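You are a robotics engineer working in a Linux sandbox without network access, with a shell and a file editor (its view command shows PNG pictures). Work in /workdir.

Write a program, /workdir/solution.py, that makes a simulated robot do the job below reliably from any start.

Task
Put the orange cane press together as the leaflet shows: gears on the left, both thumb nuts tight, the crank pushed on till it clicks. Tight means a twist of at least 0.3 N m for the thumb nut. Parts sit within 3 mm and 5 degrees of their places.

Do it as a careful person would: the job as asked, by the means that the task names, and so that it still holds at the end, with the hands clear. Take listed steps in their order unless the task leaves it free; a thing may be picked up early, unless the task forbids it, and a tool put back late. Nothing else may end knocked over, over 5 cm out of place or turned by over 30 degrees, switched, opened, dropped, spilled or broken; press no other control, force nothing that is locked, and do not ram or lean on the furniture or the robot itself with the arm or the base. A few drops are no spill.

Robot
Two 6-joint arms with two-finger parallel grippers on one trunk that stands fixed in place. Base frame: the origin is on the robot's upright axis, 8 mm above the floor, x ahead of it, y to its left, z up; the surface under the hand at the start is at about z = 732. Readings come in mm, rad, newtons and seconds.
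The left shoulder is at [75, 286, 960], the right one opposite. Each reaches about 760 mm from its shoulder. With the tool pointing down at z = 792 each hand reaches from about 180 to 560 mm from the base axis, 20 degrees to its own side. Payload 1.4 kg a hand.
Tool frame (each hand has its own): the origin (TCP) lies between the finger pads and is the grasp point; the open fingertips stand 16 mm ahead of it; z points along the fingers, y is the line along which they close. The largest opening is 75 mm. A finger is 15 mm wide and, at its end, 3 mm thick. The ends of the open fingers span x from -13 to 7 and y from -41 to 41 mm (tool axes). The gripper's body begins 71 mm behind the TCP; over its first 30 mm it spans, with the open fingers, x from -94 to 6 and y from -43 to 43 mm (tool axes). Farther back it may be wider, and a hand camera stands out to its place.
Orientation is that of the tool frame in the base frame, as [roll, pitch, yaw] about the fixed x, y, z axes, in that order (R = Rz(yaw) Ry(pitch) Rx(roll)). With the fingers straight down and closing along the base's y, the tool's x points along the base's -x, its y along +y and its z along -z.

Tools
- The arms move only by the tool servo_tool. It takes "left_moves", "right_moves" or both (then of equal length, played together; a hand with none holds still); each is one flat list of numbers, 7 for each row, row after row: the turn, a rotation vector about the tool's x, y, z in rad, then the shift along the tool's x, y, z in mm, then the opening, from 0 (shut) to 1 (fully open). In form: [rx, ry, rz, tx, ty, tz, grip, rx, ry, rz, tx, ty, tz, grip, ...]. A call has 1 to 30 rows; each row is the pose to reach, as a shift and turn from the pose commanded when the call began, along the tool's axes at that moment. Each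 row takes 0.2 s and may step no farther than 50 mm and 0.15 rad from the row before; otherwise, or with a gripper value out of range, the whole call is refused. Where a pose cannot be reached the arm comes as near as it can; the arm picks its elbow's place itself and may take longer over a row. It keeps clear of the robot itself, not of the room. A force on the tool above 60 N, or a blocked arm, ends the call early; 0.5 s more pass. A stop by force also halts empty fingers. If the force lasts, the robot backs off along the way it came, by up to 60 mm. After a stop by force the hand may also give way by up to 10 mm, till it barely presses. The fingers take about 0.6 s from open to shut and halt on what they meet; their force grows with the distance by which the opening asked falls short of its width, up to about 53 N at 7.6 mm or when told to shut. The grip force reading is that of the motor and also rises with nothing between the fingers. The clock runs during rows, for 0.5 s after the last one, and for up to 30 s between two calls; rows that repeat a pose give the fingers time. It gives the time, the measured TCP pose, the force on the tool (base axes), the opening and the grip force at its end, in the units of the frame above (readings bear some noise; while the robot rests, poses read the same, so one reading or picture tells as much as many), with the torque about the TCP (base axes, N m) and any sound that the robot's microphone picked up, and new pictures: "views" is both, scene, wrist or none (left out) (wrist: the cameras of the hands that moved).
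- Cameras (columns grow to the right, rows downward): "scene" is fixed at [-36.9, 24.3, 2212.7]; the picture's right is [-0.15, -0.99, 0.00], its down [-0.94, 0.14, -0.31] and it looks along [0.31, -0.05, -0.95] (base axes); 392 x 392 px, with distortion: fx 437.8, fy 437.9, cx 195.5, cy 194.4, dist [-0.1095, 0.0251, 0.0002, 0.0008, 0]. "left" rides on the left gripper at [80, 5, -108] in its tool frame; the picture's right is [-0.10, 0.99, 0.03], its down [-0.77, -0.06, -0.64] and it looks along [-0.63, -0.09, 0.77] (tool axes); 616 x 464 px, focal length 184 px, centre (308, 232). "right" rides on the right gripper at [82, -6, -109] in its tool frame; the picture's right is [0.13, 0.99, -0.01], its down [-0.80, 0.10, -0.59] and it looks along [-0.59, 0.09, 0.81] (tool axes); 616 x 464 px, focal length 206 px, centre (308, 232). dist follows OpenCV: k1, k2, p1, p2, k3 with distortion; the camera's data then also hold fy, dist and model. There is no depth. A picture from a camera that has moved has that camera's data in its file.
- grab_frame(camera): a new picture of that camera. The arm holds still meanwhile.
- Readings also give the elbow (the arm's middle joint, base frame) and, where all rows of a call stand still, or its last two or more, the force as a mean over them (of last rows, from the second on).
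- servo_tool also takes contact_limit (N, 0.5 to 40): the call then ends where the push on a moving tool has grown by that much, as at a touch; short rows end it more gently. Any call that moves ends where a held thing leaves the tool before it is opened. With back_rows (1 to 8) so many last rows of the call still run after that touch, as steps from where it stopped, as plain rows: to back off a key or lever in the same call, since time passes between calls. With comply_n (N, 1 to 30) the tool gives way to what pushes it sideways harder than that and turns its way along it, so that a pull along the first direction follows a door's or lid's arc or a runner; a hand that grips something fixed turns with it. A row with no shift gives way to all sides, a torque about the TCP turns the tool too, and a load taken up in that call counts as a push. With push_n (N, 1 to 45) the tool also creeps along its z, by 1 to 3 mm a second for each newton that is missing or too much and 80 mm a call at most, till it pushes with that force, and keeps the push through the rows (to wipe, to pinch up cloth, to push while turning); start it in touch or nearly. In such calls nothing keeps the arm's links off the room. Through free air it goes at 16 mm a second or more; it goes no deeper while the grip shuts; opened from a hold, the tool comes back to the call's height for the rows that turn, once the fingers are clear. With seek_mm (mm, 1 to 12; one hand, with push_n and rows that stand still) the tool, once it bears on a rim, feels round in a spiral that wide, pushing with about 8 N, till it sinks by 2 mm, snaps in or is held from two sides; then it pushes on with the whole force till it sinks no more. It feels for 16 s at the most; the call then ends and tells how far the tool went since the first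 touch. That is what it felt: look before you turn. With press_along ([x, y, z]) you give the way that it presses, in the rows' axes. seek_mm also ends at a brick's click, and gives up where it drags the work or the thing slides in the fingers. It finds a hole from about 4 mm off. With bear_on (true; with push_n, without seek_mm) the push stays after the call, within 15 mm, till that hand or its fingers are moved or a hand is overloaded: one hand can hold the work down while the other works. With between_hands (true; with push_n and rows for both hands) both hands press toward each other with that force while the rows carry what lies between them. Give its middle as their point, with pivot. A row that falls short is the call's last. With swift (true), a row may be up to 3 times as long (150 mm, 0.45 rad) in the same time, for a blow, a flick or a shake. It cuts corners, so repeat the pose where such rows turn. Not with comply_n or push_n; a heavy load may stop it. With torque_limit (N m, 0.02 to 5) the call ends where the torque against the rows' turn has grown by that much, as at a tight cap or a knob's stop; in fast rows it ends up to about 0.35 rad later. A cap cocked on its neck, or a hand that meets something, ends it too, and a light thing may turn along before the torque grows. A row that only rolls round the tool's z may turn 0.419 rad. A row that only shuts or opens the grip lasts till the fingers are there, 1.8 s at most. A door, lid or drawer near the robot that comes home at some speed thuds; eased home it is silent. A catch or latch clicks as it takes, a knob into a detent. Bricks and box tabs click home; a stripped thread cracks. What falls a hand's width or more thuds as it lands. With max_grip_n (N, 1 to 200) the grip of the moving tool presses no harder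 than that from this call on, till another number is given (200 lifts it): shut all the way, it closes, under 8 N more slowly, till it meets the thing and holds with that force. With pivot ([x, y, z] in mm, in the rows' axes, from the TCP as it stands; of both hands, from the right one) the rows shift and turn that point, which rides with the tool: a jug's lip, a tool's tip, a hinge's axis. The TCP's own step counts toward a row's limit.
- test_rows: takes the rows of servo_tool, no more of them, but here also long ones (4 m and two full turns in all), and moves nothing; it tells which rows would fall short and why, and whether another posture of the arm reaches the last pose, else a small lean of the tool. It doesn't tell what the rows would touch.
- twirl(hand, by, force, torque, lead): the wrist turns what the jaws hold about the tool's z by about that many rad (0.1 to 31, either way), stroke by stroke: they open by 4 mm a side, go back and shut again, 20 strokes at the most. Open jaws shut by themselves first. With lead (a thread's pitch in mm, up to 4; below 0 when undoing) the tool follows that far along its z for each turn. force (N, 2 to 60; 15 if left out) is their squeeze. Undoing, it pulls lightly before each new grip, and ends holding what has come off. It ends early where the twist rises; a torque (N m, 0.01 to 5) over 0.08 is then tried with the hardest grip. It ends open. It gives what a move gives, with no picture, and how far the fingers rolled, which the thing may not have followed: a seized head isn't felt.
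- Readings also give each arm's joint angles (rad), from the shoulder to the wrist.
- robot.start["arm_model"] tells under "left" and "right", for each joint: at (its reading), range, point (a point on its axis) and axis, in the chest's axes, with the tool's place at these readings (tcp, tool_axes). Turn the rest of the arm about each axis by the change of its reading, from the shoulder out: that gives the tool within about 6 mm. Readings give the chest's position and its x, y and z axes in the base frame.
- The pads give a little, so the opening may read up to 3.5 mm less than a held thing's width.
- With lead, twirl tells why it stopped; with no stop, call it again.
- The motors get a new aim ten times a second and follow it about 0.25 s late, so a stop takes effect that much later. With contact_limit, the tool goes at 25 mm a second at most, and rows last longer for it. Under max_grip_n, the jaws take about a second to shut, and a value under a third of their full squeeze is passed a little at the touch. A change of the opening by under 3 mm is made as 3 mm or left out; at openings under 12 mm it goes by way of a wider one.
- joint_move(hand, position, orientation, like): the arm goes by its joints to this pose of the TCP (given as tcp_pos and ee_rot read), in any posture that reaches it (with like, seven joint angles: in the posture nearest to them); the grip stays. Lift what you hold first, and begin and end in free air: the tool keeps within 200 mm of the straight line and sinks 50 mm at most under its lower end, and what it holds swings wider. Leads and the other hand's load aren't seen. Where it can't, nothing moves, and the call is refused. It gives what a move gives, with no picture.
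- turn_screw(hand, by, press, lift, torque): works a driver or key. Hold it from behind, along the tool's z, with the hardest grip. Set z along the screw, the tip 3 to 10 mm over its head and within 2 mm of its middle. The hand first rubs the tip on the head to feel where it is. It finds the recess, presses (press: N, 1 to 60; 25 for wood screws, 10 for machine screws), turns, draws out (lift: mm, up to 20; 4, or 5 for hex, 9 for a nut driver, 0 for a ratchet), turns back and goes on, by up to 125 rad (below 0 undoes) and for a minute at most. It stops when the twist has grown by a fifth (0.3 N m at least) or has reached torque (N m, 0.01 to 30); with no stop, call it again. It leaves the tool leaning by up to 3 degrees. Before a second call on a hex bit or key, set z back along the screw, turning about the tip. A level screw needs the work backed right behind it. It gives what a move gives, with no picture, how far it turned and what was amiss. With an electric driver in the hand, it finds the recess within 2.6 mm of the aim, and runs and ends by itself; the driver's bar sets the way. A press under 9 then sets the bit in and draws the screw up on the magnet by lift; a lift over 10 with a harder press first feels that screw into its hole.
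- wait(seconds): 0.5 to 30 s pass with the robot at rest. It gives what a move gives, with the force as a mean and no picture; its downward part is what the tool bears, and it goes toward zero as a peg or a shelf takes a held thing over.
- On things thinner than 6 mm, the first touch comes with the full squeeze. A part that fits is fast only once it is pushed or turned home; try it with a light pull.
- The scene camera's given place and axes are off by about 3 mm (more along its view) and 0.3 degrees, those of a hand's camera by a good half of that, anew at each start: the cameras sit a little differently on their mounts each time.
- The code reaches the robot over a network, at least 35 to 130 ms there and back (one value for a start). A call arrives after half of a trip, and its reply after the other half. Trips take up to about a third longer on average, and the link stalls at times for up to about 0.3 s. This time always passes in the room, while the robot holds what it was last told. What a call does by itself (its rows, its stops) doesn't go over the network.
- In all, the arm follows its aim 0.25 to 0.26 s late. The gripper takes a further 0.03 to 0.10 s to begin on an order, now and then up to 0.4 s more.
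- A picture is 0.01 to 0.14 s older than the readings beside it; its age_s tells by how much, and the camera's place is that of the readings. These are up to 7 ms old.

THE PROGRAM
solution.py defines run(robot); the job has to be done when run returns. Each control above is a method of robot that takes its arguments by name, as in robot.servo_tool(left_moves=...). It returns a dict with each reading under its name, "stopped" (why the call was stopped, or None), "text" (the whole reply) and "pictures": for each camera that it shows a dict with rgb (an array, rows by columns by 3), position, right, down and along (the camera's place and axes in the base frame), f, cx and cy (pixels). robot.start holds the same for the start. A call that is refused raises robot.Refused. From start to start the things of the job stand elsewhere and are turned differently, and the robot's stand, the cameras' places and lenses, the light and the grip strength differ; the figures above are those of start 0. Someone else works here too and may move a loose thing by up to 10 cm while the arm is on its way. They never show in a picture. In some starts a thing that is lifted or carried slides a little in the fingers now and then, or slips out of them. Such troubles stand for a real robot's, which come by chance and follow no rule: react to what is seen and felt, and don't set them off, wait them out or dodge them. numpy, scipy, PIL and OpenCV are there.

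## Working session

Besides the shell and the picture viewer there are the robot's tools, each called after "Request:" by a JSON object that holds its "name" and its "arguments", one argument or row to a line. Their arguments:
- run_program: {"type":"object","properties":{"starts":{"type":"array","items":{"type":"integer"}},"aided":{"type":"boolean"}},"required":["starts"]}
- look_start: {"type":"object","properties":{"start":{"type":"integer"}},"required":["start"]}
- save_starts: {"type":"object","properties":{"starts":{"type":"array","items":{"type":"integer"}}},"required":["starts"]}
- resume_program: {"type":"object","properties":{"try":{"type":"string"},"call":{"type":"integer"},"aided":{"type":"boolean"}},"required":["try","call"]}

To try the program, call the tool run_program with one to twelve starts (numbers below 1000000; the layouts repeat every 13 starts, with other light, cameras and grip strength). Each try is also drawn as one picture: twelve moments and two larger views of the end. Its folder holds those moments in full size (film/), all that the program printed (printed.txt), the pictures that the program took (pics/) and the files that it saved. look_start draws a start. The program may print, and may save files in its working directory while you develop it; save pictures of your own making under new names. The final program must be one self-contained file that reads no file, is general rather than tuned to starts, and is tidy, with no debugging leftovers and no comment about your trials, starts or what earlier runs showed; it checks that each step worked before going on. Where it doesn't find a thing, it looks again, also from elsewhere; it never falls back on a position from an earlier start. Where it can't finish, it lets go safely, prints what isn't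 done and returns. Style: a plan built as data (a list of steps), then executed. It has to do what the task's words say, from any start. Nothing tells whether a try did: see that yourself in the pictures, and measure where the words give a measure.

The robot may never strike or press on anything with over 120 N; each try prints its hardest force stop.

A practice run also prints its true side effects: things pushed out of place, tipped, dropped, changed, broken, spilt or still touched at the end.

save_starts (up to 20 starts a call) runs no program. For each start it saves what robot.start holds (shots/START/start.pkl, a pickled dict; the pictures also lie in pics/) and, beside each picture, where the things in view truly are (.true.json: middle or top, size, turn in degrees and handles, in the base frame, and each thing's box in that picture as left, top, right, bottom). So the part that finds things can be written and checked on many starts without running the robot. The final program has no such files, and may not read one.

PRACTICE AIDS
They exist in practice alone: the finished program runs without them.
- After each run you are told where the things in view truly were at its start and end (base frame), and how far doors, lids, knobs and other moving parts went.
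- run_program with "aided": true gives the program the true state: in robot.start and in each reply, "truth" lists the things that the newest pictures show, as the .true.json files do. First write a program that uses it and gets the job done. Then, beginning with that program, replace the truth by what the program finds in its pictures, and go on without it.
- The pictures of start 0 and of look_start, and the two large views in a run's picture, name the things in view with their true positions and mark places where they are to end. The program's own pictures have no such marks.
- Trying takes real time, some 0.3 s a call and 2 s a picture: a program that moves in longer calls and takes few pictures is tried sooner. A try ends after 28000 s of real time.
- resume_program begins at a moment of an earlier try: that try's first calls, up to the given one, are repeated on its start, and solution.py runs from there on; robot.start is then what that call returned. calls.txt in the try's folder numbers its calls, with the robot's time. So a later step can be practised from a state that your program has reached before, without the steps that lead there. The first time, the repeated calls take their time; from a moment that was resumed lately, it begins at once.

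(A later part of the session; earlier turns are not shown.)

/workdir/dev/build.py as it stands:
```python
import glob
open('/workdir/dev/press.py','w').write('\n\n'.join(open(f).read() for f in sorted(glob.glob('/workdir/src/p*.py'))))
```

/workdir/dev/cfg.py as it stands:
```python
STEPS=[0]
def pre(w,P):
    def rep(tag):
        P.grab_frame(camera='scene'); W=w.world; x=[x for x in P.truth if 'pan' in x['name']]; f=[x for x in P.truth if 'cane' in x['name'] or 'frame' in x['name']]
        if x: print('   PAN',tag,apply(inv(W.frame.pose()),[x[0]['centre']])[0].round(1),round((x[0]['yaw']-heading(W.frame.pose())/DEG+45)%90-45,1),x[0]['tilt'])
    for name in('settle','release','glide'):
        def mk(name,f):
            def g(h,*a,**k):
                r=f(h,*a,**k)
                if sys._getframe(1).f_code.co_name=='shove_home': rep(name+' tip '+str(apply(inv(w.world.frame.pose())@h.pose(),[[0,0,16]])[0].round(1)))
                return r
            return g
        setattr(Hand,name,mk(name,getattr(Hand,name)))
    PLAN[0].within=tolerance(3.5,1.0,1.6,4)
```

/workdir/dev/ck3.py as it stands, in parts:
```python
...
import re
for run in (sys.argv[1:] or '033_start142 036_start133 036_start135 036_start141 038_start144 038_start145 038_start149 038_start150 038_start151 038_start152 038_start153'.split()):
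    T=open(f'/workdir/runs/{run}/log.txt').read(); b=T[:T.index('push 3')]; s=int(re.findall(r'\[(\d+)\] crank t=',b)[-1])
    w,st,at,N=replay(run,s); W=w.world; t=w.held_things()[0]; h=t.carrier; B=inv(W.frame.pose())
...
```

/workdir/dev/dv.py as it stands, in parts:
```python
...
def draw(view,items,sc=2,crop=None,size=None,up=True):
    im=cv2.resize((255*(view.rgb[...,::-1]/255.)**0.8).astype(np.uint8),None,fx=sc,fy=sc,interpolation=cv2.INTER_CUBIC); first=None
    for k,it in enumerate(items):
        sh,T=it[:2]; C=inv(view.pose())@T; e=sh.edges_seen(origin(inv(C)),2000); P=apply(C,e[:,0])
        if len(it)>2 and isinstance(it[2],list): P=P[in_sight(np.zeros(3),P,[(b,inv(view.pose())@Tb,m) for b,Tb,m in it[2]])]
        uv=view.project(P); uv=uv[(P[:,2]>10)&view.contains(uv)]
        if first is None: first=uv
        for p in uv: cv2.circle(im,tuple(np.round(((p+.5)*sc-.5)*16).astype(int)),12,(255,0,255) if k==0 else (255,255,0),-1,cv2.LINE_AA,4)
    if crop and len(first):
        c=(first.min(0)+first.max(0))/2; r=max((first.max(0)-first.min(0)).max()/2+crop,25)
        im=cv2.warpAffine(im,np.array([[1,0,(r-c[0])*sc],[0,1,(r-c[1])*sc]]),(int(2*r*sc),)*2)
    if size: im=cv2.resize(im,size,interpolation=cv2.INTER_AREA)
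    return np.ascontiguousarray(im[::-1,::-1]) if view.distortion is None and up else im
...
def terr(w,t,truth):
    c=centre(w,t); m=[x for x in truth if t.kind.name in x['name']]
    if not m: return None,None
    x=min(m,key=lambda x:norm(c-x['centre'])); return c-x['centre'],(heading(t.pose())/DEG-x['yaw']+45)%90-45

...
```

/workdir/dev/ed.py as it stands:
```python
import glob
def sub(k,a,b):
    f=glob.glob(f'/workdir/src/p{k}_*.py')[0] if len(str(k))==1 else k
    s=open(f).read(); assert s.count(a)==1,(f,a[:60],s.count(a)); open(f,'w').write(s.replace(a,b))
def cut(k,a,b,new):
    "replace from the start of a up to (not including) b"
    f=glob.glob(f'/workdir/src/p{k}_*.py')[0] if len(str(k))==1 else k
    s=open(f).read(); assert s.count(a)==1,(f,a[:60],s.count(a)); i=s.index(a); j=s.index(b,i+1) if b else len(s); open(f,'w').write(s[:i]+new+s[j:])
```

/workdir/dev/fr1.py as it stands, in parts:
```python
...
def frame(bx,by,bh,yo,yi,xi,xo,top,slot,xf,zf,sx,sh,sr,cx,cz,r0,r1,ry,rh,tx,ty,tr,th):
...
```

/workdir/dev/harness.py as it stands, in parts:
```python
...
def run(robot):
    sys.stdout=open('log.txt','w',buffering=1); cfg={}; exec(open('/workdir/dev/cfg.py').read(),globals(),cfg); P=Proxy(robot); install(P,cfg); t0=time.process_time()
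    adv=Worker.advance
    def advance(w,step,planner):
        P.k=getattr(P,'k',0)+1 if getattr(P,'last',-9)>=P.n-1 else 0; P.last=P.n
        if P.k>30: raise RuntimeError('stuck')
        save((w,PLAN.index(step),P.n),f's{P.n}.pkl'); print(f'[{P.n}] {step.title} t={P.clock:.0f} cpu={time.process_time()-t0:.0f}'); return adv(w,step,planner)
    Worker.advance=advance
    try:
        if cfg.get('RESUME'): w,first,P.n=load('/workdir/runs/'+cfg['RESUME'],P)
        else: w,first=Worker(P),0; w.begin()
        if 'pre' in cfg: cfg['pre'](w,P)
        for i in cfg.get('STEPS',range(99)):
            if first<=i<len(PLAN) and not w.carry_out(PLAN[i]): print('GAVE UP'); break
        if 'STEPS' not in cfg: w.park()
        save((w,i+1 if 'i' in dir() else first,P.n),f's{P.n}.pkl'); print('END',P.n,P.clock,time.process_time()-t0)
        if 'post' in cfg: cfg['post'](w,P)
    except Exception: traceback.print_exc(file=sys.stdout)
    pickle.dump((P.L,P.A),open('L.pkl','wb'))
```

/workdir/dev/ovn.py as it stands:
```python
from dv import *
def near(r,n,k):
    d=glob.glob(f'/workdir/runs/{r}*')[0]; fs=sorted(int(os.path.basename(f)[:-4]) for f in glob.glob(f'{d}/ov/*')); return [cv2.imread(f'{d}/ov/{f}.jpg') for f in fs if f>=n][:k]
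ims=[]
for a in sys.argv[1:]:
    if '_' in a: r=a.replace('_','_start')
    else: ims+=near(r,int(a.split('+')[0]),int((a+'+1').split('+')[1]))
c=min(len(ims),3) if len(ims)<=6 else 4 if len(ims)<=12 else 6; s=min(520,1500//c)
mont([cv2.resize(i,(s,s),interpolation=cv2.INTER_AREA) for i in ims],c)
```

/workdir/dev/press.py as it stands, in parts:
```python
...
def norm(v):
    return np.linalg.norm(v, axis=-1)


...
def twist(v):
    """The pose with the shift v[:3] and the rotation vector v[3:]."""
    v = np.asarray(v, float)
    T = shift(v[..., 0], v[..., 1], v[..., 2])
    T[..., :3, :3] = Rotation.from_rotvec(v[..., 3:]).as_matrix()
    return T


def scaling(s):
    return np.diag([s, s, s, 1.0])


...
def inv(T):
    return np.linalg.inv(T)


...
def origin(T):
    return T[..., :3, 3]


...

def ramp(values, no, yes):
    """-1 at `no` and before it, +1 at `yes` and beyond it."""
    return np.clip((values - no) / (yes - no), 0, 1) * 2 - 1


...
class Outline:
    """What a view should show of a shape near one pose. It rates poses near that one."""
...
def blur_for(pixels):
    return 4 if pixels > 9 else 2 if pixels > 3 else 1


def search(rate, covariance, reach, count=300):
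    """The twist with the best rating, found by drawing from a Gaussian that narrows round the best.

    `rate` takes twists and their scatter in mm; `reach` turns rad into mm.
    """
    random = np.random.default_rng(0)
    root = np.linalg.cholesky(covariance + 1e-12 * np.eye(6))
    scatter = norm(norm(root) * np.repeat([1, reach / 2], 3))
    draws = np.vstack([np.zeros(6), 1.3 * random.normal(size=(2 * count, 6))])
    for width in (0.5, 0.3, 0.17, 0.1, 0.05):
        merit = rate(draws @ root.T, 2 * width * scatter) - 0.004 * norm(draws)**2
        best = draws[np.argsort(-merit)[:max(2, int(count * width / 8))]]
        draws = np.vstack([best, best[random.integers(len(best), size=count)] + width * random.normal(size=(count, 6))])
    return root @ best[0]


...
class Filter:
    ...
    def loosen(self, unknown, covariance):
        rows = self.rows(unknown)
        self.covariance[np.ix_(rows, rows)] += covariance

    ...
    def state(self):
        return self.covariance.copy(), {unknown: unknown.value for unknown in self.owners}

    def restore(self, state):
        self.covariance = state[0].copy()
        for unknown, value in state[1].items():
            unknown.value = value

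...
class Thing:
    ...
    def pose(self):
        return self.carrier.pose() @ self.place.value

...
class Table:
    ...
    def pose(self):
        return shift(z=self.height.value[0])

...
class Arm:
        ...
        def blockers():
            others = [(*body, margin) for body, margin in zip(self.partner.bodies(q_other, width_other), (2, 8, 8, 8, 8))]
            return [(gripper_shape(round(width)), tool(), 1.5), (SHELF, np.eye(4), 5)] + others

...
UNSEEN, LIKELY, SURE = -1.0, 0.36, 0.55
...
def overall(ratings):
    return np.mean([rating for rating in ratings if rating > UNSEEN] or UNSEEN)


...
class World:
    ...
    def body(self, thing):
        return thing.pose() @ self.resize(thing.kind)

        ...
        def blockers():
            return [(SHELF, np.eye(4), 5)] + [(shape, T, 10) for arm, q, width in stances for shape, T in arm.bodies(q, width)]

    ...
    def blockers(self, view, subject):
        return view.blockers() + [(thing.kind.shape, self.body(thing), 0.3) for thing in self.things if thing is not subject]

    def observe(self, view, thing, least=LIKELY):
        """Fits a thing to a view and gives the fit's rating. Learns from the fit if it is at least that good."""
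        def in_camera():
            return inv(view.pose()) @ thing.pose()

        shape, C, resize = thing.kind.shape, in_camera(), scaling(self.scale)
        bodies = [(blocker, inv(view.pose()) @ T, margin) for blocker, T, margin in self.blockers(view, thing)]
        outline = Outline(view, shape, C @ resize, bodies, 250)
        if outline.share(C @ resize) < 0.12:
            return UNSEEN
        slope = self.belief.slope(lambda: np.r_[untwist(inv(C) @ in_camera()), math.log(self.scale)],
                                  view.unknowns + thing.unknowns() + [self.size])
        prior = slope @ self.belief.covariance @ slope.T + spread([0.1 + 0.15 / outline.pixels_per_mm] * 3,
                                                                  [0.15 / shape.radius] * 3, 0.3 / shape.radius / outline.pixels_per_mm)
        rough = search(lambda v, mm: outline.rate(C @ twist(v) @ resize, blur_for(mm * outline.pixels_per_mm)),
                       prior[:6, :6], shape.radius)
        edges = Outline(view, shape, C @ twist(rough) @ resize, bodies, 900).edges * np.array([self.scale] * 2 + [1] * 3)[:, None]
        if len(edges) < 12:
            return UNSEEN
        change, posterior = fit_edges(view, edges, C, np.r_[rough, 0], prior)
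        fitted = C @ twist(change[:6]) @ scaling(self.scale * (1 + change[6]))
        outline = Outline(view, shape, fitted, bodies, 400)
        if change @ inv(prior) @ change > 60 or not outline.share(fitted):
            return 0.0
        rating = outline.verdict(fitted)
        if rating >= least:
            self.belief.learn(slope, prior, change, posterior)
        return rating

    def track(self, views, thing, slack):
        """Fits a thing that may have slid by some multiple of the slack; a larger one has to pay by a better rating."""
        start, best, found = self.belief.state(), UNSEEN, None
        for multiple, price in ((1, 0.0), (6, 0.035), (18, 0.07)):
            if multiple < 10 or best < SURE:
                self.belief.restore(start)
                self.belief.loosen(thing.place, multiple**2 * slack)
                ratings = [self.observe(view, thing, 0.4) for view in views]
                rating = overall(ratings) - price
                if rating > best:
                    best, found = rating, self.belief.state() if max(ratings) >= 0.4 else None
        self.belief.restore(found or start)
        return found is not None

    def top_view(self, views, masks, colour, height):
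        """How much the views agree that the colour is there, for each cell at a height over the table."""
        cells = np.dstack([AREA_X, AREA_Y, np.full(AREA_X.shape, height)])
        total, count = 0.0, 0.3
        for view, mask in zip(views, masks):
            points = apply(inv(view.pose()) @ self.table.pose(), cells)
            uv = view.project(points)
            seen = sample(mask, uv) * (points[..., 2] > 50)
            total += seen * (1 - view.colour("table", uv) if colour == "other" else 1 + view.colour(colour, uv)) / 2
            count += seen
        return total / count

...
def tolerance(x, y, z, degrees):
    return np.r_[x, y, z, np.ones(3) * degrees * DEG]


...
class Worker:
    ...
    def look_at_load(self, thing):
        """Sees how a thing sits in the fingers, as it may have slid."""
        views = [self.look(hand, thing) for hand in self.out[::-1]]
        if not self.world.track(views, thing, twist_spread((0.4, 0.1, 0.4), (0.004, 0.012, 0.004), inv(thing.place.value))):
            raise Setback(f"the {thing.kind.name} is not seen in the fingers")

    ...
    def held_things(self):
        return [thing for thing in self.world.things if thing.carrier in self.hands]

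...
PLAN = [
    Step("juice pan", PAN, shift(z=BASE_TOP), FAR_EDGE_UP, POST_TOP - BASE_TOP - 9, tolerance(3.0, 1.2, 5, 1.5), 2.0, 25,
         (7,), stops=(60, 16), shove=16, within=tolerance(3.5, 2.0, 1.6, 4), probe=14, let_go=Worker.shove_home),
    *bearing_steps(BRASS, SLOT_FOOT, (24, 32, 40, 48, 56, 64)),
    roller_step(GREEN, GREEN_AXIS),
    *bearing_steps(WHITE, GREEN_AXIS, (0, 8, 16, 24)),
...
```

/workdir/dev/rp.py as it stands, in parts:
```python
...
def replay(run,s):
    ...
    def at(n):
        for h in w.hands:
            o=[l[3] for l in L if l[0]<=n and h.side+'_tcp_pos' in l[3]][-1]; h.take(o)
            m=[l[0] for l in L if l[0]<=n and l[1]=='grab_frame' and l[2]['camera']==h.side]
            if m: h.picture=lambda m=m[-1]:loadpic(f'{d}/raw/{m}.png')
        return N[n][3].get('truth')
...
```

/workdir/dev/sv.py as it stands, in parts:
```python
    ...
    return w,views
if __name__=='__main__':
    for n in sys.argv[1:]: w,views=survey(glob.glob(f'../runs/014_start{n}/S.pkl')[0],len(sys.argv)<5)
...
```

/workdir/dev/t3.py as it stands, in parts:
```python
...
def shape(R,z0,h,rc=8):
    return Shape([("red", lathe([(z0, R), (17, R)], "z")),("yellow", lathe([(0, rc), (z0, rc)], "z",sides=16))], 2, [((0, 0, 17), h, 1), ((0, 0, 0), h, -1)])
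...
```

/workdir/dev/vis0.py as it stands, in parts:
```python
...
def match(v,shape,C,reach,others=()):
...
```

Request:
{"name": "run_program", "arguments": {
  "starts": [144,147,150,151,142],
  "aided": true
}}

```text
start 144: the program ran to its end; ended at 164 s after 73 calls; force stops 0; side effects: none; picture: runs/039_start144/film.png
truly, at the start (base frame, mm): juice pan middle [687.0, -39.0, 761.0], turned 59.0 degrees; brass bearing middle [438.0, -263.0, 760.0], turned 131.0 degrees; brass bearing middle [354.0, -107.0, 760.0], turned 117.0 degrees; white bearing middle [315.0, -192.0, 772.0], turned -103.0 degrees; white bearing middle [444.0, 3.0, 772.0], turned 156.0 degrees; black bearing middle [418.0, 110.0, 766.0], turned 58.0 degrees; black bearing middle [520.0, 134.0, 766.0], turned 23.0 degrees; green gear roller middle [510.0, -335.0, 783.0], turned -98.0 degrees; blue gear roller middle [585.0, -341.0, 783.0], turned -116.0 degrees; top plate middle [377.0, -363.0, 764.0], turned -143.0 degrees; thumb nut middle [426.0, 183.0, 758.0], turned 3.0 degrees; thumb nut middle [585.0, 121.0, 758.0], turned 59.0 degrees; press crank middle [326.0, 65.0, 761.0], turned 160.0 degrees; roller rest middle [547.0, -338.0, 759.0], turned -84.0 degrees; press leaflet middle [838.0, -381.0, 882.0], turned -70.0 degrees
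truly, at the end (base frame, mm): juice pan middle [476.0, -135.0, 772.0], turned 94.0 degrees; brass bearing middle [438.0, -263.0, 760.0], turned 131.0 degrees; brass bearing middle [354.0, -107.0, 760.0], turned 117.0 degrees; white bearing middle [444.0, 3.0, 772.0], turned 156.0 degrees; black bearing middle [418.0, 110.0, 766.0], turned 58.0 degrees; black bearing middle [520.0, 134.0, 766.0], turned 23.0 degrees; green gear roller middle [510.0, -335.0, 783.0], turned -98.0 degrees; blue gear roller middle [585.0, -341.0, 783.0], turned -116.0 degrees; top plate middle [377.0, -363.0, 764.0], turned -143.0 degrees; thumb nut middle [426.0, 183.0, 758.0], turned 3.0 degrees; thumb nut middle [585.0, 121.0, 758.0], turned 59.0 degrees; press crank middle [326.0, 65.0, 761.0], turned 160.0 degrees; roller rest middle [547.0, -338.0, 759.0], turned -84.0 degrees

start 147: the program ran to its end; ended at 189 s after 94 calls; force stops 0; side effects: none; picture: runs/039_start147/film.png
truly, at the start (base frame, mm): juice pan middle [250.0, 247.0, 751.0], turned -103.0 degrees; brass bearing middle [562.0, 362.0, 750.0], turned -164.0 degrees; brass bearing middle [245.0, -30.0, 750.0], turned 150.0 degrees; white bearing middle [459.0, 44.0, 762.0], turned -64.0 degrees; white bearing middle [475.0, 311.0, 762.0], turned 11.0 degrees; black bearing middle [370.0, 389.0, 756.0], turned -112.0 degrees; black bearing middle [437.0, 242.0, 756.0], turned -43.0 degrees; green gear roller middle [361.0, -184.0, 771.0], turned -90.0 degrees; blue gear roller middle [432.0, -172.0, 771.0], turned -104.0 degrees; top plate middle [588.0, 159.0, 754.0], turned -86.0 degrees; thumb nut middle [233.0, 161.0, 748.0], turned -133.0 degrees; thumb nut middle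 [215.0, 37.0, 748.0], turned -88.0 degrees; press crank middle [226.0, -142.0, 751.0], turned -178.0 degrees; roller rest middle [396.0, -178.0, 749.0], turned -70.0 degrees; press leaflet middle [684.0, -200.0, 873.0], turned -85.0 degrees
truly, at the end (base frame, mm): juice pan middle [354.0, 61.0, 762.0], turned 89.0 degrees; brass bearing middle [562.0, 362.0, 750.0], turned -164.0 degrees; brass bearing middle [245.0, -30.0, 750.0], turned 150.0 degrees; white bearing middle [459.0, 44.0, 762.0], turned -64.0 degrees; white bearing middle [475.0, 311.0, 762.0], turned 11.0 degrees; black bearing middle [370.0, 389.0, 756.0], turned -112.0 degrees; black bearing middle [437.0, 242.0, 756.0], turned -43.0 degrees; green gear roller middle [361.0, -184.0, 771.0], turned -90.0 degrees; blue gear roller middle [432.0, -172.0, 771.0], turned -104.0 degrees; top plate middle [588.0, 159.0, 754.0], turned -86.0 degrees; thumb nut middle [233.0, 161.0, 748.0], turned -133.0 degrees; thumb nut middle [215.0, 37.0, 748.0], turned -88.0 degrees; press crank middle [226.0, -142.0, 751.0], turned -178.0 degrees; roller rest middle [396.0, -178.0, 749.0], turned -70.0 degrees; press leaflet middle [684.0, -200.0, 873.0], turned -85.0 degrees

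start 150: the program ran to its end; ended at 173 s after 87 calls; force stops 0; side effects: none; picture: runs/039_start150/film.png
truly, at the start (base frame, mm): juice pan middle [386.0, 97.0, 745.0], turned -14.0 degrees; brass bearing middle [310.0, -176.0, 745.0], turned 24.0 degrees; brass bearing middle [455.0, 50.0, 745.0], turned 164.0 degrees; white bearing middle [281.0, 274.0, 756.0], turned -137.0 degrees; white bearing middle [309.0, -282.0, 756.0], turned 104.0 degrees; black bearing middle [521.0, 228.0, 750.0], turned 9.0 degrees; black bearing middle [375.0, 289.0, 750.0], turned -45.0 degrees; green gear roller middle [457.0, -378.0, 768.0], turned 23.0 degrees; blue gear roller middle [523.0, -362.0, 768.0], turned 24.0 degrees; top plate middle [558.0, -79.0, 748.0], turned -85.0 degrees; thumb nut middle [358.0, -18.0, 742.0], turned 153.0 degrees; thumb nut middle [272.0, -123.0, 742.0], turned -135.0 degrees; press crank middle [320.0, -399.0, 745.0], turned 171.0 degrees
truly, at the end (base frame, mm): juice pan middle [400.0, -168.0, 759.0], turned -96.0 degrees; brass bearing middle [310.0, -176.0, 745.0], turned 24.0 degrees; brass bearing middle [455.0, 50.0, 745.0], turned 164.0 degrees; white bearing middle [309.0, -282.0, 756.0], turned 104.0 degrees; black bearing middle [521.0, 228.0, 750.0], turned 9.0 degrees; black bearing middle [375.0, 289.0, 750.0], turned -45.0 degrees; green gear roller middle [457.0, -378.0, 768.0], turned 23.0 degrees; blue gear roller middle [523.0, -362.0, 768.0], turned 24.0 degrees; top plate middle [558.0, -79.0, 748.0], turned -85.0 degrees; thumb nut middle [358.0, -18.0, 742.0], turned 153.0 degrees; thumb nut middle [272.0, -123.0, 742.0], turned -135.0 degrees; press crank middle [320.0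, -399.0, 745.0], turned 171.0 degrees; roller rest middle [490.0, -370.0, 744.0], turned -65.0 degrees

start 151: the program ran to its end; ended at 170 s after 80 calls; force stops 0; side effects: none; picture: runs/039_start151/film.png
truly, at the start (base frame, mm): juice pan middle [278.0, 196.0, 745.0], turned -96.0 degrees; brass bearing middle [316.0, 488.0, 744.0], turned -47.0 degrees; brass bearing middle [462.0, 275.0, 744.0], turned -85.0 degrees; white bearing middle [387.0, 391.0, 756.0], turned -156.0 degrees; white bearing middle [427.0, 116.0, 756.0], turned -81.0 degrees; black bearing middle [315.0, 40.0, 750.0], turned 46.0 degrees; black bearing middle [481.0, 147.0, 750.0], turned -150.0 degrees; green gear roller middle [474.0, -254.0, 766.0], turned -71.0 degrees; blue gear roller middle [546.0, -240.0, 766.0], turned -68.0 degrees; top plate middle [647.0, 164.0, 748.0], turned -32.0 degrees; thumb nut middle [245.0, 92.0, 742.0], turned -104.0 degrees; thumb nut middle [302.0, -65.0, 742.0], turned -159.0 degrees; press crank middle [281.0, -199.0, 745.0], turned 175.0 degrees; roller rest middle [510.0, -247.0, 742.0], turned -68.0 degrees; press leaflet middle [749.0, -223.0, 866.0], turned -98.0 degrees
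truly, at the end (base frame, mm): juice pan middle [421.0, -8.0, 757.0], turned 90.0 degrees; brass bearing middle [316.0, 488.0, 744.0], turned -47.0 degrees; brass bearing middle [462.0, 275.0, 744.0], turned -85.0 degrees; white bearing middle [387.0, 391.0, 756.0], turned -156.0 degrees; white bearing middle [427.0, 116.0, 756.0], turned -81.0 degrees; black bearing middle [315.0, 40.0, 750.0], turned 46.0 degrees; black bearing middle [481.0, 147.0, 750.0], turned -150.0 degrees; green gear roller middle [474.0, -254.0, 766.0], turned -71.0 degrees; blue gear roller middle [546.0, -240.0, 766.0], turned -68.0 degrees; top plate middle [647.0, 164.0, 748.0], turned -32.0 degrees; thumb nut middle [245.0, 92.0, 742.0], turned -104.0 degrees; thumb nut middle [302.0, -65.0, 742.0], turned -159.0 degrees; press crank middle [281.0, -199.0, 745.0], turned 175.0 degrees; roller rest middle [510.0, -247.0, 742.0], turned -68.0 degrees; press leaflet middle [749.0, -223.0, 866.0], turned -98.0 degrees

start 142: the program ran to its end; ended at 204 s after 88 calls; force stops 0; side effects: none; picture: runs/039_start142/film.png
truly, at the start (base frame, mm): juice pan middle [290.0, -346.0, 743.0], turned 78.0 degrees; brass bearing middle [306.0, -183.0, 742.0], turned 15.0 degrees; brass bearing middle [491.0, 55.0, 742.0], turned 93.0 degrees; white bearing middle [314.0, 219.0, 754.0], turned -26.0 degrees; white bearing middle [540.0, -80.0, 754.0], turned 25.0 degrees; black bearing middle [448.0, 204.0, 748.0], turned 130.0 degrees; black bearing middle [393.0, 249.0, 748.0], turned 15.0 degrees; green gear roller middle [530.0, -293.0, 764.0], turned -93.0 degrees; blue gear roller middle [600.0, -310.0, 764.0], turned -97.0 degrees; top plate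 middle [709.0, -6.0, 746.0], turned 166.0 degrees; thumb nut middle [320.0, -47.0, 739.0], turned -32.0 degrees; thumb nut middle [534.0, 302.0, 739.0], turned 135.0 degrees; press crank middle [351.0, 99.0, 743.0], turned -165.0 degrees
truly, at the end (base frame, mm): juice pan middle [439.0, -99.0, 755.0], turned -92.0 degrees; brass bearing middle [306.0, -183.0, 742.0], turned 15.0 degrees; brass bearing middle [491.0, 55.0, 742.0], turned 93.0 degrees; white bearing middle [314.0, 219.0, 754.0], turned -26.0 degrees; white bearing middle [540.0, -80.0, 754.0], turned 25.0 degrees; black bearing middle [448.0, 204.0, 748.0], turned 130.0 degrees; black bearing middle [393.0, 249.0, 748.0], turned 15.0 degrees; green gear roller middle [530.0, -293.0, 764.0], turned -93.0 degrees; blue gear roller middle [600.0, -310.0, 764.0], turned -97.0 degrees; top plate middle [709.0, -6.0, 746.0], turned 166.0 degrees; thumb nut middle [320.0, -47.0, 739.0], turned -32.0 degrees; thumb nut middle [534.0, 302.0, 739.0], turned 135.0 degrees; press crank middle [351.0, 99.0, 743.0], turned -165.0 degrees; roller rest middle [565.0, -301.0, 739.0], turned -93.0 degrees
```

```bash
cd /workdir/dev && for s in 144 147 150 151 142; do echo == $s; ./lg 039_start$s | grep -E "PAN|best_grip|check_seat|juice pan:|tried|!!" | cut -c1-130; done
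```

```text
== 144
 [27-27] best_grip right at [689 -45 745] tilt 45
 [29] tried 0.53 frame -1.00 moved [-1.4 -1.2 0 0.1 -0.1 0] true [473.2 -133.2 749.2]
 PAN settle tip [-60.3 3.1 28] [-19.5 6 58.2] 0.7 35
 PAN release tip [-56.7 5.2 32.1] [0.5 5.9 23.2] 0.7 0
 PAN settle tip [-56.5 2.5 32.3] [0.5 4.9 23.2] 0.7 0
 PAN settle tip [-52.1 3.6 32.8] [0.5 4.9 23.2] 0.7 0
 PAN settle tip [-47.8 2.9 32.6] [3.5 5.7 23.2] 0.7 0
 PAN glide tip [-54.9 4.1 33.9] [3.5 5.7 23.2] 0.7 0
 [73] tried 0.51 frame 0.67 moved [0 0.5 0.8 -0.1 0.1 1.4] true [476 -135.6 748.3]
 [70-73] check_seat off [0 0.5 0.8 -0.1 0.1 1.4] truth [476.0, -135.0, 772.0] 94.0 0
== 147
 [27-27] best_grip left at [247 246 744] tilt 0
 [45] !! stopped in row 9 (left hand): the force on the tool changed by as much as was asked; the commanded pose now lies on the r
 PAN settle tip [-55.3 -2.5 21.9] [-13.1 2.1 51] 0.7 32
 PAN release tip [-54 -3.7 22.9] [1 3.5 19] 0.7 0
 PAN settle tip [-54.5 -2 24.1] [1 3.5 19] 0.7 0
 PAN settle tip [-50 -2.1 23.7] [1 3.5 19] 0.7 0
 PAN settle tip [-46.6 -2.7 24.4] [3 3.6 19] 0.7 0
 PAN glide tip [-54.6 -0.3 25.9] [3 3.6 19] 0.7 0
 [94] tried 0.73 frame 0.66 moved [0.8 0.9 -0.7 0.1 -0.4 0.2] true [353.2 60.1 740.4]
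 [91-94] check_seat off [0.8 0.9 -0.7 0.1 -0.4 0.2] truth [354.0, 61.0, 762.0] 89.0 0
== 150
 [29-29] best_grip left at [383 94 734] tilt 15
 PAN settle tip [-54.9 -3.2 26.3] [-8.3 3 50.5] -0.7 26
 PAN release tip [-55.2 -3.8 26.3] [-3.2 2.4 26.5] 0.3 3
 PAN settle tip [-54.1 -2.4 27.6] [-3.2 2.4 26.5] 0.3 3
 PAN settle tip [-48.8 -3.5 29.5] [1.9 1.7 26.6] -1.7 3
 PAN settle tip [-45.1 -3.4 30] [2.9 1.8 25.6] -1.7 3
 PAN glide tip [-51.4 -5.3 34.5] [2.9 1.8 25.6] -1.7 3
 [87] tried 0.64 frame 0.76 moved [-1.4 -0.6 1.4 0.3 3.8 -0.7] true [400.6 -167.4 735.4]
 [84-87] check_seat off [-1.4 -0.6 1.4 0.3 3.8 -0.7] truth [400.0, -168.0, 759.0] -96.0 3
== 151
 [27-27] best_grip left at [272 201 729] tilt 0
 PAN settle tip [-61.9 0.3 27.2] [-15.8 -4.5 58.2] -0.3 31
 PAN release tip [-59.5 -0.5 27.7] [-6.7 -4.5 29.2] -0.3 3
 PAN settle tip [-57.3 0.5 29.1] [-6.7 -4.5 29.2] -0.3 3
 PAN settle tip [-52.1 1.3 27.9] [0.3 -4.6 29.2] -0.3 3
 PAN settle tip [-48.1 0.7 30.4] [2.3 -4.6 26.2] -0.3 0
 PAN glide tip [-54.9 -1.5 34] [2.3 -4.6 26.2] -0.3 0
 [80] tried 0.77 frame 0.72 moved [0.5 0.7 -1.6 -0.2 -0.3 0.5] true [420.5 -8.8 735.1]
 [77-80] check_seat off [0.5 0.7 -1.6 -0.2 -0.3 0.5] truth [421.0, -8.0, 757.0] 90.0 0
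== 142
 [29-29] best_grip right at [281 -350 733] tilt 0
 PAN settle tip [-64.5 -0.7 28.5] [-15 6 58.8] 1.0 31
 PAN release tip [-63.2 0.1 29.7] [-5.9 6.7 27.8] 1.0 3
 PAN settle tip [-59.1 -0.6 31.5] [-2.9 5.9 27.8] 2.0 3
 PAN settle tip [-52.7 0 31.5] [4.1 7.4 24.8] 2.0 0
 PAN settle tip [-50.2 0.1 31.8] [6 7.5 24.8] 2.0 0
 PAN glide tip [-58.3 -2 34.2] [6 7.5 24.8] 2.0 0
 [80] tried 0.63 frame 0.68 moved [0.1 1.4 0 1 1.2 1] true [438.5 -100.2 730.5]
 [84] tried 0.62 frame 0.68 moved [0 1.3 0.1 0.8 1.2 0.9] true [438.6 -100.1 730.5]
 [84] tried 0.58 frame 0.69 moved [-0.3 -0.1 0.4 0 0.1 0.1] true [438.9 -100 730.1]
 [88] tried 0.63 frame 0.68 moved [0.1 0.8 0.3 1 1.1 0.8] true [438.6 -99.6 730.2]
 [88] tried 0.58 frame 0.69 moved [-0.3 0.1 0.2 -0.1 0.1 0.1] true [438.9 -99.8 730]
 [88] tried 0.79 frame 0.64 moved [1.6 -0.1 -0.7 -0.2 -0.5 0] true [437.4 -99.6 730.7]
 [76-88] check_seat off [1.4 0.8 -0.2 0.6 0.7 0.9] truth [439.0, -99.0, 755.0] -92.0 0
```

```bash
cd /workdir/dev && python3 - <<'E'
from ed import *
sub(9,"within=tolerance(3.5, 2.0, 1.6, 4)","within=tolerance(3.5, 1.3, 2, (4, 2.2, 4))")
sub('/workdir/dev/cfg.py',"    PLAN[0].within=tolerance(3.5,1.0,1.6,4)\n","RESUME='039_start150/s84.pkl'\n")
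E
python3 build.py; ls ../runs/039_start150/*.pkl
```

```text
../runs/039_start150/L.pkl
../runs/039_start150/s29.pkl
../runs/039_start150/s37.pkl
../runs/039_start150/s84.pkl
../runs/039_start150/s87.pkl
```

Request:
{"name": "resume_program", "arguments": {
  "try": "039_start150",
  "call": 84,
  "aided": true
}}

```text
start 150: the program ran to its end; ended at 343 s after 77 calls; force stops 0; side effects: none; picture: runs/040_start150/film.png
truly, at the start (base frame, mm): juice pan middle [386.0, 97.0, 745.0], turned -14.0 degrees; brass bearing middle [310.0, -176.0, 745.0], turned 24.0 degrees; brass bearing middle [455.0, 50.0, 745.0], turned 164.0 degrees; white bearing middle [281.0, 274.0, 756.0], turned -137.0 degrees; white bearing middle [309.0, -282.0, 756.0], turned 104.0 degrees; black bearing middle [521.0, 228.0, 750.0], turned 9.0 degrees; black bearing middle [375.0, 289.0, 750.0], turned -45.0 degrees; green gear roller middle [457.0, -378.0, 768.0], turned 23.0 degrees; blue gear roller middle [523.0, -362.0, 768.0], turned 24.0 degrees; top plate middle [558.0, -79.0, 748.0], turned -85.0 degrees; thumb nut middle [358.0, -18.0, 742.0], turned 153.0 degrees; thumb nut middle [272.0, -123.0, 742.0], turned -135.0 degrees; press crank middle [320.0, -399.0, 745.0], turned 171.0 degrees
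truly, at the end (base frame, mm): juice pan middle [403.0, -167.0, 757.0], turned -94.0 degrees; brass bearing middle [310.0, -176.0, 745.0], turned 24.0 degrees; brass bearing middle [455.0, 50.0, 745.0], turned 164.0 degrees; white bearing middle [281.0, 274.0, 756.0], turned -137.0 degrees; white bearing middle [309.0, -282.0, 756.0], turned 104.0 degrees; black bearing middle [521.0, 228.0, 750.0], turned 9.0 degrees; black bearing middle [375.0, 289.0, 750.0], turned -45.0 degrees; green gear roller middle [457.0, -378.0, 768.0], turned 23.0 degrees; blue gear roller middle [523.0, -362.0, 768.0], turned 24.0 degrees; top plate middle [558.0, -79.0, 748.0], turned -85.0 degrees; thumb nut middle [358.0, -18.0, 742.0], turned 153.0 degrees; thumb nut middle [272.0, -123.0, 742.0], turned -135.0 degrees; press crank middle [320.0, -399.0, 745.0], turned 171.0 degrees; roller rest middle [490.0, -370.0, 744.0], turned -65.0 degrees
```

```bash
cd /workdir/dev && ./lg 040_start150 | cut -c1-140
```

```text
[84] juice pan t=0 cpu=0
 [87] tried 0.63 frame 0.76 moved [-1.2 -0.7 1.3 0.2 3.8 -0.9] true [400.5 -167.2 735.5]
 [87-87] locate 0.63
 [91] tried 0.63 frame 0.76 moved [-1.2 -0.6 1.3 0 3.7 -0.8] true [400.5 -167.4 735.5]
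 [91] tried 0.58 frame 0.67 moved [-0.8 0.2 0.4 -0.1 0.2 -0.2] true [401.2 -167.7 735]
 [91-91] locate 0.60
 [95] tried 0.63 frame 0.76 moved [-1 -0.6 1.6 0.1 3.7 -0.9] true [400.2 -167.4 735.2]
 [95] tried 0.59 frame 0.67 moved [-1 0.2 0 -0.1 0.2 -0.1] true [401.1 -167.7 735.2]
 [95] tried 0.64 frame 0.75 moved [-0.3 0 0.4 0.4 0 -0.1] true [401.4 -167.7 734.8]
 [95-95] locate 0.62
 [99] tried 0.63 frame 0.76 moved [-1.2 -0.4 1 0.3 3.9 -1] true [400.4 -167.5 735.8]
 [99] tried 0.59 frame 0.67 moved [-0.5 0 0.2 -0.1 0.2 -0.1] true [400.9 -167.6 735.5]
 [99] tried 0.65 frame 0.75 moved [-0.4 0.1 0.3 0.3 0.1 0] true [401.3 -167.7 735.2]
 [99] tried 0.60 frame 0.69 moved [-0.2 0 0.2 -0.2 0.1 -0.1] true [401.4 -167.7 735]
 [99-99] locate 0.62
 [104-105] settle 0.2 [-0.1 0 0.8 0 -0.3 -0.3] F[0 -1 1]
 [105-106] settle 0.9 [-1.4 1.5 -1.1 0.3 0.1 0] F[1 0 1]
 [106-107] grip 0 -> 2.5
juice pan: the juice pan did not sit right
[108] juice pan t=262 cpu=20
 [109] track 59 60 fr 74 moved [2.4 -5.8 -1.5 -2.2 0 -0.7] true [396.7 -160.5 737.5] tilt 20.1/20
 [110-110] weigh 2.63 +-0.31 F[-1 0 -2]
 [113] track 31 52 49 31 47 23 fr 65 73 moved [0.1 -0.2 -0.2 -0.2 0.3 -0.1] true [396 -160.6 737.5] tilt 23.3/24
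 [116] track 31 51 46 34 51 30 fr 64 72 moved [0 0 0 0 0.1 -0.1] true [396 -161.2 737.6] tilt 24.4/25
 [116-116] settle 0.4 [1.1 0.1 0.2 0.1 0.4 -0.2] F[0 -1 0]
 depth 9.5 [-0.8 1.6 -2]
 depth 9.9 [-2.1 3.4 0.5]
 [118-119] feel True off [-0.3 -3 5.2 -0.4 -1.1 -0.1] F[-1 -1 -1]
 left 65.7
 [121] track 32 49 60 35 63 28 fr 67 68 moved [-1.9 13.4 -0.8 6.8 1.1 5.3] true [396.7 -173 738.1] tilt 25.8/27
 [121-126] settle 3.3 [-0.4 2.2 0.3 3.3 1.7 2] F[0 1 -3]
 [126-127] feel True off [3.5 1.9 3.2 0 -0.5 0.9] F[0 1 -1]
 left 19.6
 [129] track 65 27 62 24 70 30 fr 70 69 moved [-0.4 1.1 -0.4 0.6 -0.1 0.6] true [396.8 -172.7 739] tilt 25.2/27
 [129-134] settle 3.3 [1.5 2.3 1.2 0.6 0.3 0.5] F[0 1 -2]
 [134-135] feel True off [0.6 1.6 1.3 0.1 -0.1 0.2] F[1 0 -1]
 left 8.3
 [135-143] settle 3.0 [1.1 1.5 0 -0.2 0.7 -0.2] F[1 -1 -2]
 PAN settle tip [-58.8 -3.4 28.4] [-10.1 0.7 51.2] -1.7 26
 PAN release tip [-57.6 -8.6 30.2] [-5.1 2 25.2] 1.3 3
 [146-147] settle 1.0 [-1 -0.7 -2 -0.2 -0.6 -0.5] F[1 -2 0]
 PAN settle tip [-55.3 -4.2 29.5] [-3.1 2.2 25.2] 0.3 3
 [148-149] settle 0.8 [0 -0.1 -0.7 -0.7 -1.2 -0.4] F[0 0 0]
 PAN settle tip [-48.1 -3.8 30.9] [3.9 2.7 25.3] 0.3 3
 [150-154] settle 1.2 [0.1 0.5 0.3 -0.9 -1.8 -0.1] F[0 -1 0]
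 PAN settle tip [-44.9 -3.1 32] [6.9 2.9 22.3] 0.3 0
 PAN glide tip [-57.7 -7.2 33] [6.9 2.9 22.3] 0.3 0
[158] juice pan t=335 cpu=34
 [161] tried 0.62 frame 0.74 moved [-0.5 -0.5 0.1 -0.4 1 -1.1] true [403.3 -166.5 734.7]
 [161-161] locate 0.62
 [158-161] check_seat off [-0.5 -0.5 0.1 -0.4 1 -1.1] truth [403.0, -167.0, 757.0] -94.0 0
END 161 342.7 35.935709497
```

```bash
cd /workdir/dev && python3 ovn.py 040_150 109+3 120+2 129
```

```text
(no output)
```

View /workdir/pics/m.png

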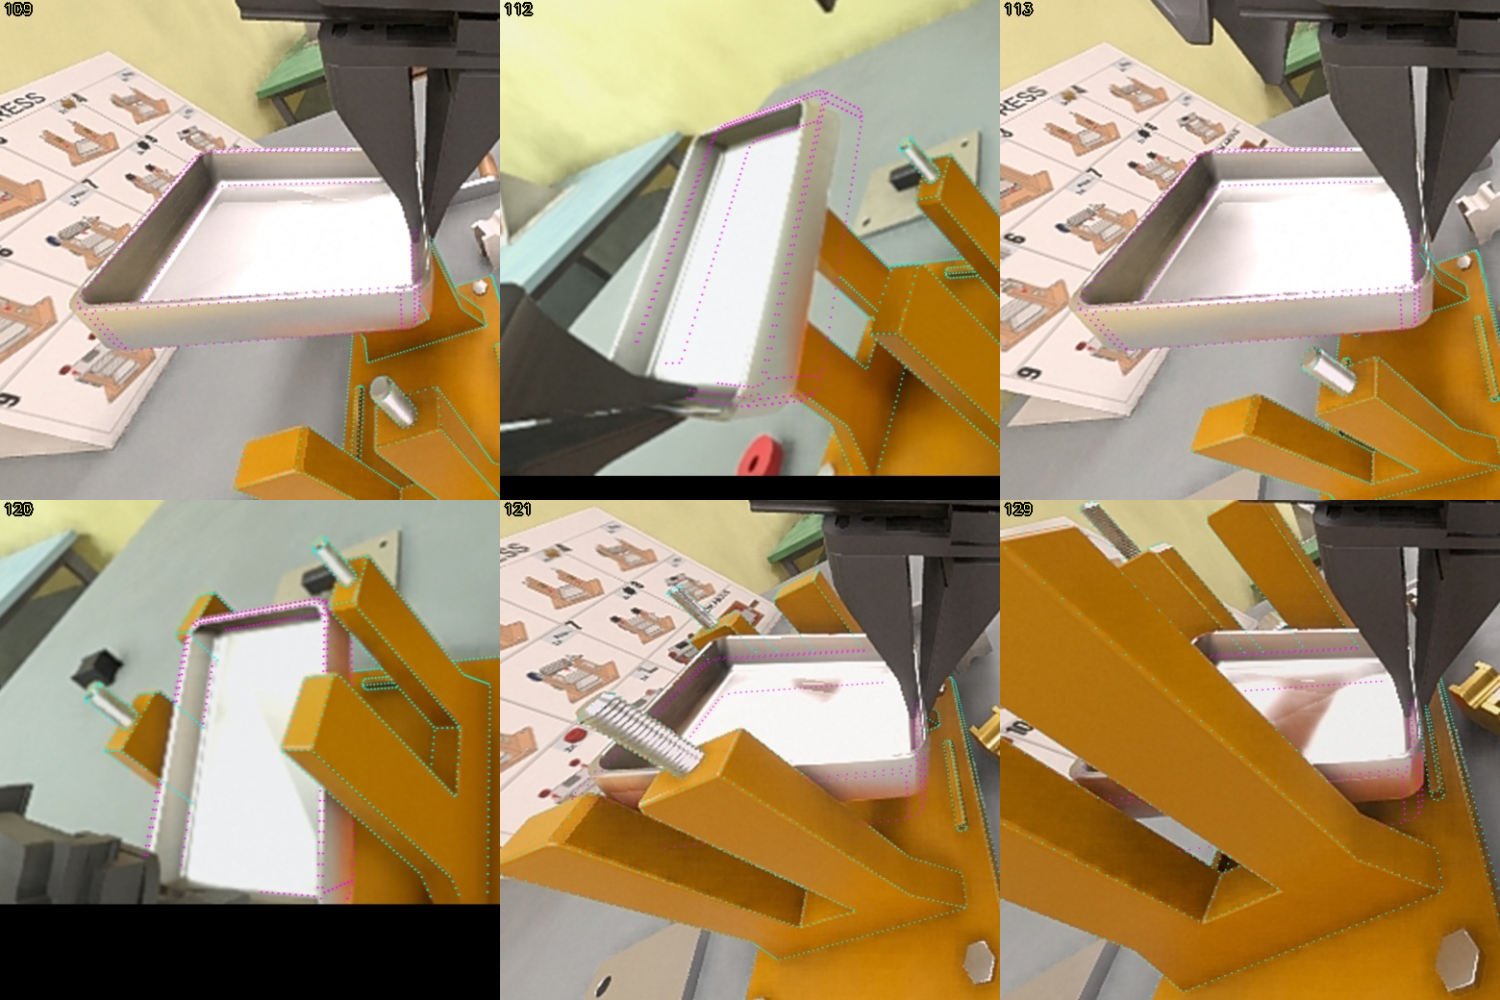

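```bash
cd /workdir/dev && cat > te.py <<'E'
"track errors from logs, by kind"
import re,glob,sys,numpy as np,collections
np.set_printoptions(precision=1,suppress=True)
R=collections.defaultdict(list)
for d in sorted(x for a in sys.argv[1:] for x in glob.glob(f'/workdir/runs/{a}*')):
    rows=[]
    for l in open(d+'/log.txt'):
        m=re.match(r'\[(\d+)\] (?:left |right )?(.*) t=',l)
        if m: s,k=m.groups()
        m=re.match(r'  \[(\d+)\] track ([-\d ]*) fr ([-\d ]*) moved.*true \[([^\]]*)\]',l)
        if m and len(m[3].split())==2 and k!='crank': rows.append((k,s,m[1],m[2],np.array(m[4].split(),float)))
    if len(rows)<12: continue
    med=np.median([r[4] for r in rows],0)
    for k,s,n,r,t in rows:
        e=t-med; R[k].append(e)
        if np.linalg.norm(e)>2.8: print(d[-12:],k,s,n,r,e)
for k,v in R.items(): print(k,len(v),np.mean(v,0),np.std(v,0))
E
python3 te.py 033 036 038
```

```text
033_start142 thumb nut 354 359 64 72 62 72 [-3.4 -1.5 -0.8]
036_start133 white bearing 385 412 35 62 31 64 50 64 [ 3.1 -1.4 -0.8]
036_start133 black bearing 463 468 49 63 50 64 [-3.1  0.4 -0.4]
036_start133 top plate 531 536 51 65 52 65 [ 7.5 -0.9 -5.1]
036_start133 top plate 531 539 56 62 49 25 [ 6.8 -1.  -4.3]
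036_start133 top plate 531 544 61 65 62 64 [ 7.5 -0.9 -4.3]
036_start133 top plate 531 551 58 62 58 61 [ 7.1 -0.9 -5.1]
036_start133 top plate 531 557 53 61 52 52 [ 7.2 -0.3 -4.8]
036_start133 top plate 531 567 54 62 52 61 [ 6.9 -1.2 -4.8]
036_start133 top plate 531 575 58 63 50 50 [ 6.3 -1.  -3.7]
036_start133 top plate 531 586 59 60 59 59 [ 7.4 -1.1 -4.2]
036_start133 top plate 531 596 44 60 52 0 54 19 [ 6.4 -1.5 -4.6]
036_start133 top plate 531 604 52 62 52 60 [ 8.3 -0.9 -4.6]
036_start133 top plate 531 613 58 62 58 62 [ 5.3 -1.9 -4.2]
036_start133 top plate 531 619 58 61 59 61 [ 6.8 -0.4 -4. ]
036_start133 top plate 623 625 49 61 49 59 [ 8.4 -0.7 -4.9]
036_start133 top plate 623 630 39 61 45 51 56 42 [ 8.1 -0.4 -4.5]
036_start133 top plate 623 633 49 61 65 55 [ 2.8  2.3 -2. ]
036_start133 top plate 623 642 70 63 71 63 [ 2.1  1.9 -1.4]
036_start133 thumb nut 659 664 34 73 35 73 33 73 [-3.6 -0.7  0.3]
036_start133 thumb nut 659 667 33 76 55 76 [-4.2 -1.2  0.6]
036_start135 thumb nut 845 850 61 59 62 60 [ 0.2 -0.7  4.4]
036_start135 thumb nut 845 853 66 53 66 53 [-0.4 -0.7  3. ]
036_start141 juice pan 93 98 44 56 52 50 58 15 [-2.6  0.2  2.1]
036_start141 blue gear roller 438 446 36 67 38 64 36 67 [ 1.  -2.6 -0.9]
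036_start141 thumb nut 736 741 68 63 69 63 [-2.  -1.8  0.8]
038_start145 thumb nut 488 496 52 61 54 61 [-2.4 -0.6  1.4]
038_start149 thumb nut 693 698 67 60 68 61 [-0.5 -2.5  1.4]
038_start149 thumb nut 693 711 61 60 61 62 [ 0.1 -2.4  1.8]
038_start152 juice pan 36 41 39 55 44 49 47 43 [-1.2  3.4  1.5]
038_start152 juice pan 36 44 41 45 44 44 41 25 [-0.4  2.1  1.9]
juice pan 75 [-0.2 -0.   0.7] [0.8 1.1 0.6]
brass bearing 160 [-0.1  0.2 -0. ] [0.9 0.5 0.5]
green gear roller 46 [ 0.  -0.5 -0. ] [0.6 0.5 0.6]
white bearing 85 [ 0.2 -0.1 -0.1] [0.9 0.7 0.5]
blue gear roller 42 [-0.1 -0.4 -0. ] [0.5 1.  0.6]
black bearing 54 [-0.3  0.1 -0.2] [1.  0.6 0.4]
top plate 43 [ 2.5 -0.  -1.6] [3.4 0.9 2.1]
thumb nut 78 [-0.3 -0.2  0.2] [1.3 1.  1. ]
```

```bash
cd /workdir/dev && cp -r ../src src_040 && cat > e1.py <<'E'
from ed import *
cut(6,'''    def track(self''','''    def top_view''','''    def slid(self, views, thing, slack):
        """The twist of a thing, within about the slack, that suits all the views together."""
        outlines, poses = [], [inv(view.pose()) @ thing.pose() for view in views]
        for view, C in zip(views, poses):
            outlines.append(Outline(view, thing.kind.shape, C @ scaling(self.scale), self.blockers(view, thing), 200))

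        def rate(twists, mm):
            return sum(outline.rate(C @ twist(twists) @ scaling(self.scale), blur_for(mm * outline.pixels_per_mm))
                       for outline, C in zip(outlines, poses))

        return twist(search(rate, slack, thing.kind.shape.radius, 500))

    def track(self, views, thing, slack):
        """Fits a thing that may have slid by some multiple of the slack; a larger one has to pay by a better rating."""
        start, best, found = self.belief.state(), UNSEEN, None
        for multiple, price in ((0, 0.0), (6, 0.03), (12, 0.04), (20, 0.06)):
            if multiple < 10 or best < SURE or len(views) > 1:
                self.belief.restore(start)
                if multiple:
                    thing.place.value = thing.place.value @ self.slid(views, thing, multiple**2 * slack)
                self.belief.loosen(thing.place, (9 if multiple else 1) * slack)
                ratings = [self.observe(view, thing, 0.4) for view in views]
                rating = overall(ratings) - price
                if rating > best:
                    best, found = rating, self.belief.state() if max(ratings) >= 0.4 else None
        self.belief.restore(found or start)
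        return found is not None

''')
sub(6,'''        return view.blockers() + [(thing.kind.shape, self.body(thing), 0.3) for thing in self.things if thing is not subject]
''','''        """What may hide the subject, as (shape, pose in the camera, margin)."""
        things = [(thing.kind.shape, self.body(thing), 0.3) for thing in self.things if thing is not subject]
        return [(shape, inv(view.pose()) @ T, margin) for shape, T, margin in view.blockers() + things]
''')
sub(6,'''        shape, C, resize = thing.kind.shape, in_camera(), scaling(self.scale)
        bodies = [(blocker, inv(view.pose()) @ T, margin) for blocker, T, margin in self.blockers(view, thing)]
''','''        shape, C, resize, bodies = thing.kind.shape, in_camera(), scaling(self.scale), self.blockers(view, thing)
''')
sub(3,'''    random = np.random.default_rng(0)
    root =''','''    root =''')
sub(3,"1.3 * random.normal","1.3 * RANDOM.normal")
sub(3,"best[random.integers(len(best), size=count)] + width * random.normal","best[RANDOM.integers(len(best), size=count)] + width * RANDOM.normal")
sub(3,'''def ramp(values''','''RANDOM = np.random.default_rng(0)


def ramp(values''')
sub('/workdir/dev/dv.py',"[(b,inv(view.pose())@Tb,m) for b,Tb,m in it[2]]","it[2]")
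E
python3 e1.py; python3 build.py
cat > tk.py <<'E'
from rp import *
import re
def med(T):
    return np.median([np.array(x.split(),float) for x in re.findall(r'track [-\d ]* fr \d+ \d+ moved.*true \[([^\]]*)\]',T.split('] crank t=')[0])],0)
def go(run,s,k=3,ref=None):
    T=open(f'/workdir/runs/{run}/log.txt').read(); b=re.split(r'\n\[\d+\] [a-z]',T[T.index(f'[{s}] ',T.index(f'\n[{s}] ')):])[0]; m=med(open(f'/workdir/runs/{ref or run}/log.txt').read())
    w,st,at,N=replay(run,s); W=w.world; t=w.held_things()[0]; h=t.carrier; out=[]; ob=W.observe; rs=[]
    W.observe=lambda v,x,*a:(lambda r:(x is t and rs.append(round(100*r)),r)[1])(ob(v,x,*a))
    for n,old in re.findall(r'\[(\d+)\] track.*true \[([^\]]*)\]',b)[:k]:
        n=int(n); tr=at(n); w.out=[h]+[h.partner]*(n-1>s and N[n-1][1]=='grab_frame'); rs.clear()
        try: w.look_at_load(t)
        except Setback: rs.append('X')
        e=-terr(W,t,tr)[0]+origin(W.frame.pose())-m
        out.append((n,norm(np.array(old.split(),float)-m),norm(e),list(rs),len(w.out)))
    return t.kind.name,out
if __name__=='__main__':
  for run,s,ref in [('036_start133',531,0),('036_start133',623,0),('036_start133',659,0),('040_start150',108,'038_start150'),('038_start152',36,0),('036_start135',845,0),('038_start150',36,0),('036_start141',93,0),('033_start142',354,0),('036_start141',438,0)]:
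    t0=time.time(); k,o=go(run,s,3,ref); print(run,s,k,round(time.time()-t0))
    for n,a,b,rs,_ in o: print('   ',n,'%.1f -> %.1f'%(a,b),*rs)
E
python3 tk.py
```

```text
036_start133 531 top plate 4
    532 7.1 -> 7.1 63 63
    536 9.1 -> 9.2 51 65 53 65 52 65 52 65
    539 8.1 -> 8.3 55 62 56 62 55 62 56 61
036_start133 623 top plate 4
    625 9.7 -> 9.8 49 61 49 61 49 60 50 60
    630 9.3 -> 8.3 44 61 44 60 44 60 44 60
    633 4.1 -> 6.8 49 62 50 61 49 61 65 56
036_start133 659 thumb nut 3
    660 5.5 -> 5.4 77 78
    664 3.7 -> 3.6 33 73 34 73 34 73 31 73
    667 4.4 -> 3.2 33 76 39 76 40 76 37 74
040_start150 108 juice pan 4
    109 8.8 -> 8.7 59 59
    113 9.1 -> 1.2 30 52 46 45 51 45 50 50
    116 8.7 -> 0.7 49 48 50 48 50 49 51 49
038_start152 36 juice pan 4
    37 3.2 -> 3.2 54 51 56 56
    41 3.7 -> 3.7 39 55 43 50 43 50 43 51
    44 2.7 -> 3.2 41 45 40 52 40 52 38 51
036_start135 845 thumb nut 3
    846 2.8 -> 2.8 58 58
    850 4.5 -> 4.3 60 58 63 59 62 60 64 58
    853 3.1 -> 3.0 65 53 66 53 67 52 66 53
038_start150 36 juice pan 4
    37 5.8 -> 5.8 59 60
    41 1.5 -> 0.6 34 54 65 49 66 50 66 50
    44 1.3 -> 1.2 65 55 65 55 64 55 65 56
036_start141 93 juice pan 4
    94 5.4 -> 2.3 35 42 56 54
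    98 3.5 -> 2.6 48 56 50 55 50 54 50 54
    101 2.8 -> 3.3 43 57 44 56 44 56 44 56
033_start142 354 thumb nut 3
    355 1.7 -> 0.4 78 75
    359 3.8 -> 4.2 65 72 64 73 63 73 58 68
    362 2.7 -> 3.6 68 71 68 70 69 70 69 71
036_start141 438 blue gear roller 3
    439 4.2 -> 4.1 69 70
    443 1.9 -> 1.9 28 62 28 54 27 54 28 54
    446 3.0 -> 2.9 36 68 35 59 39 63 35 64
```

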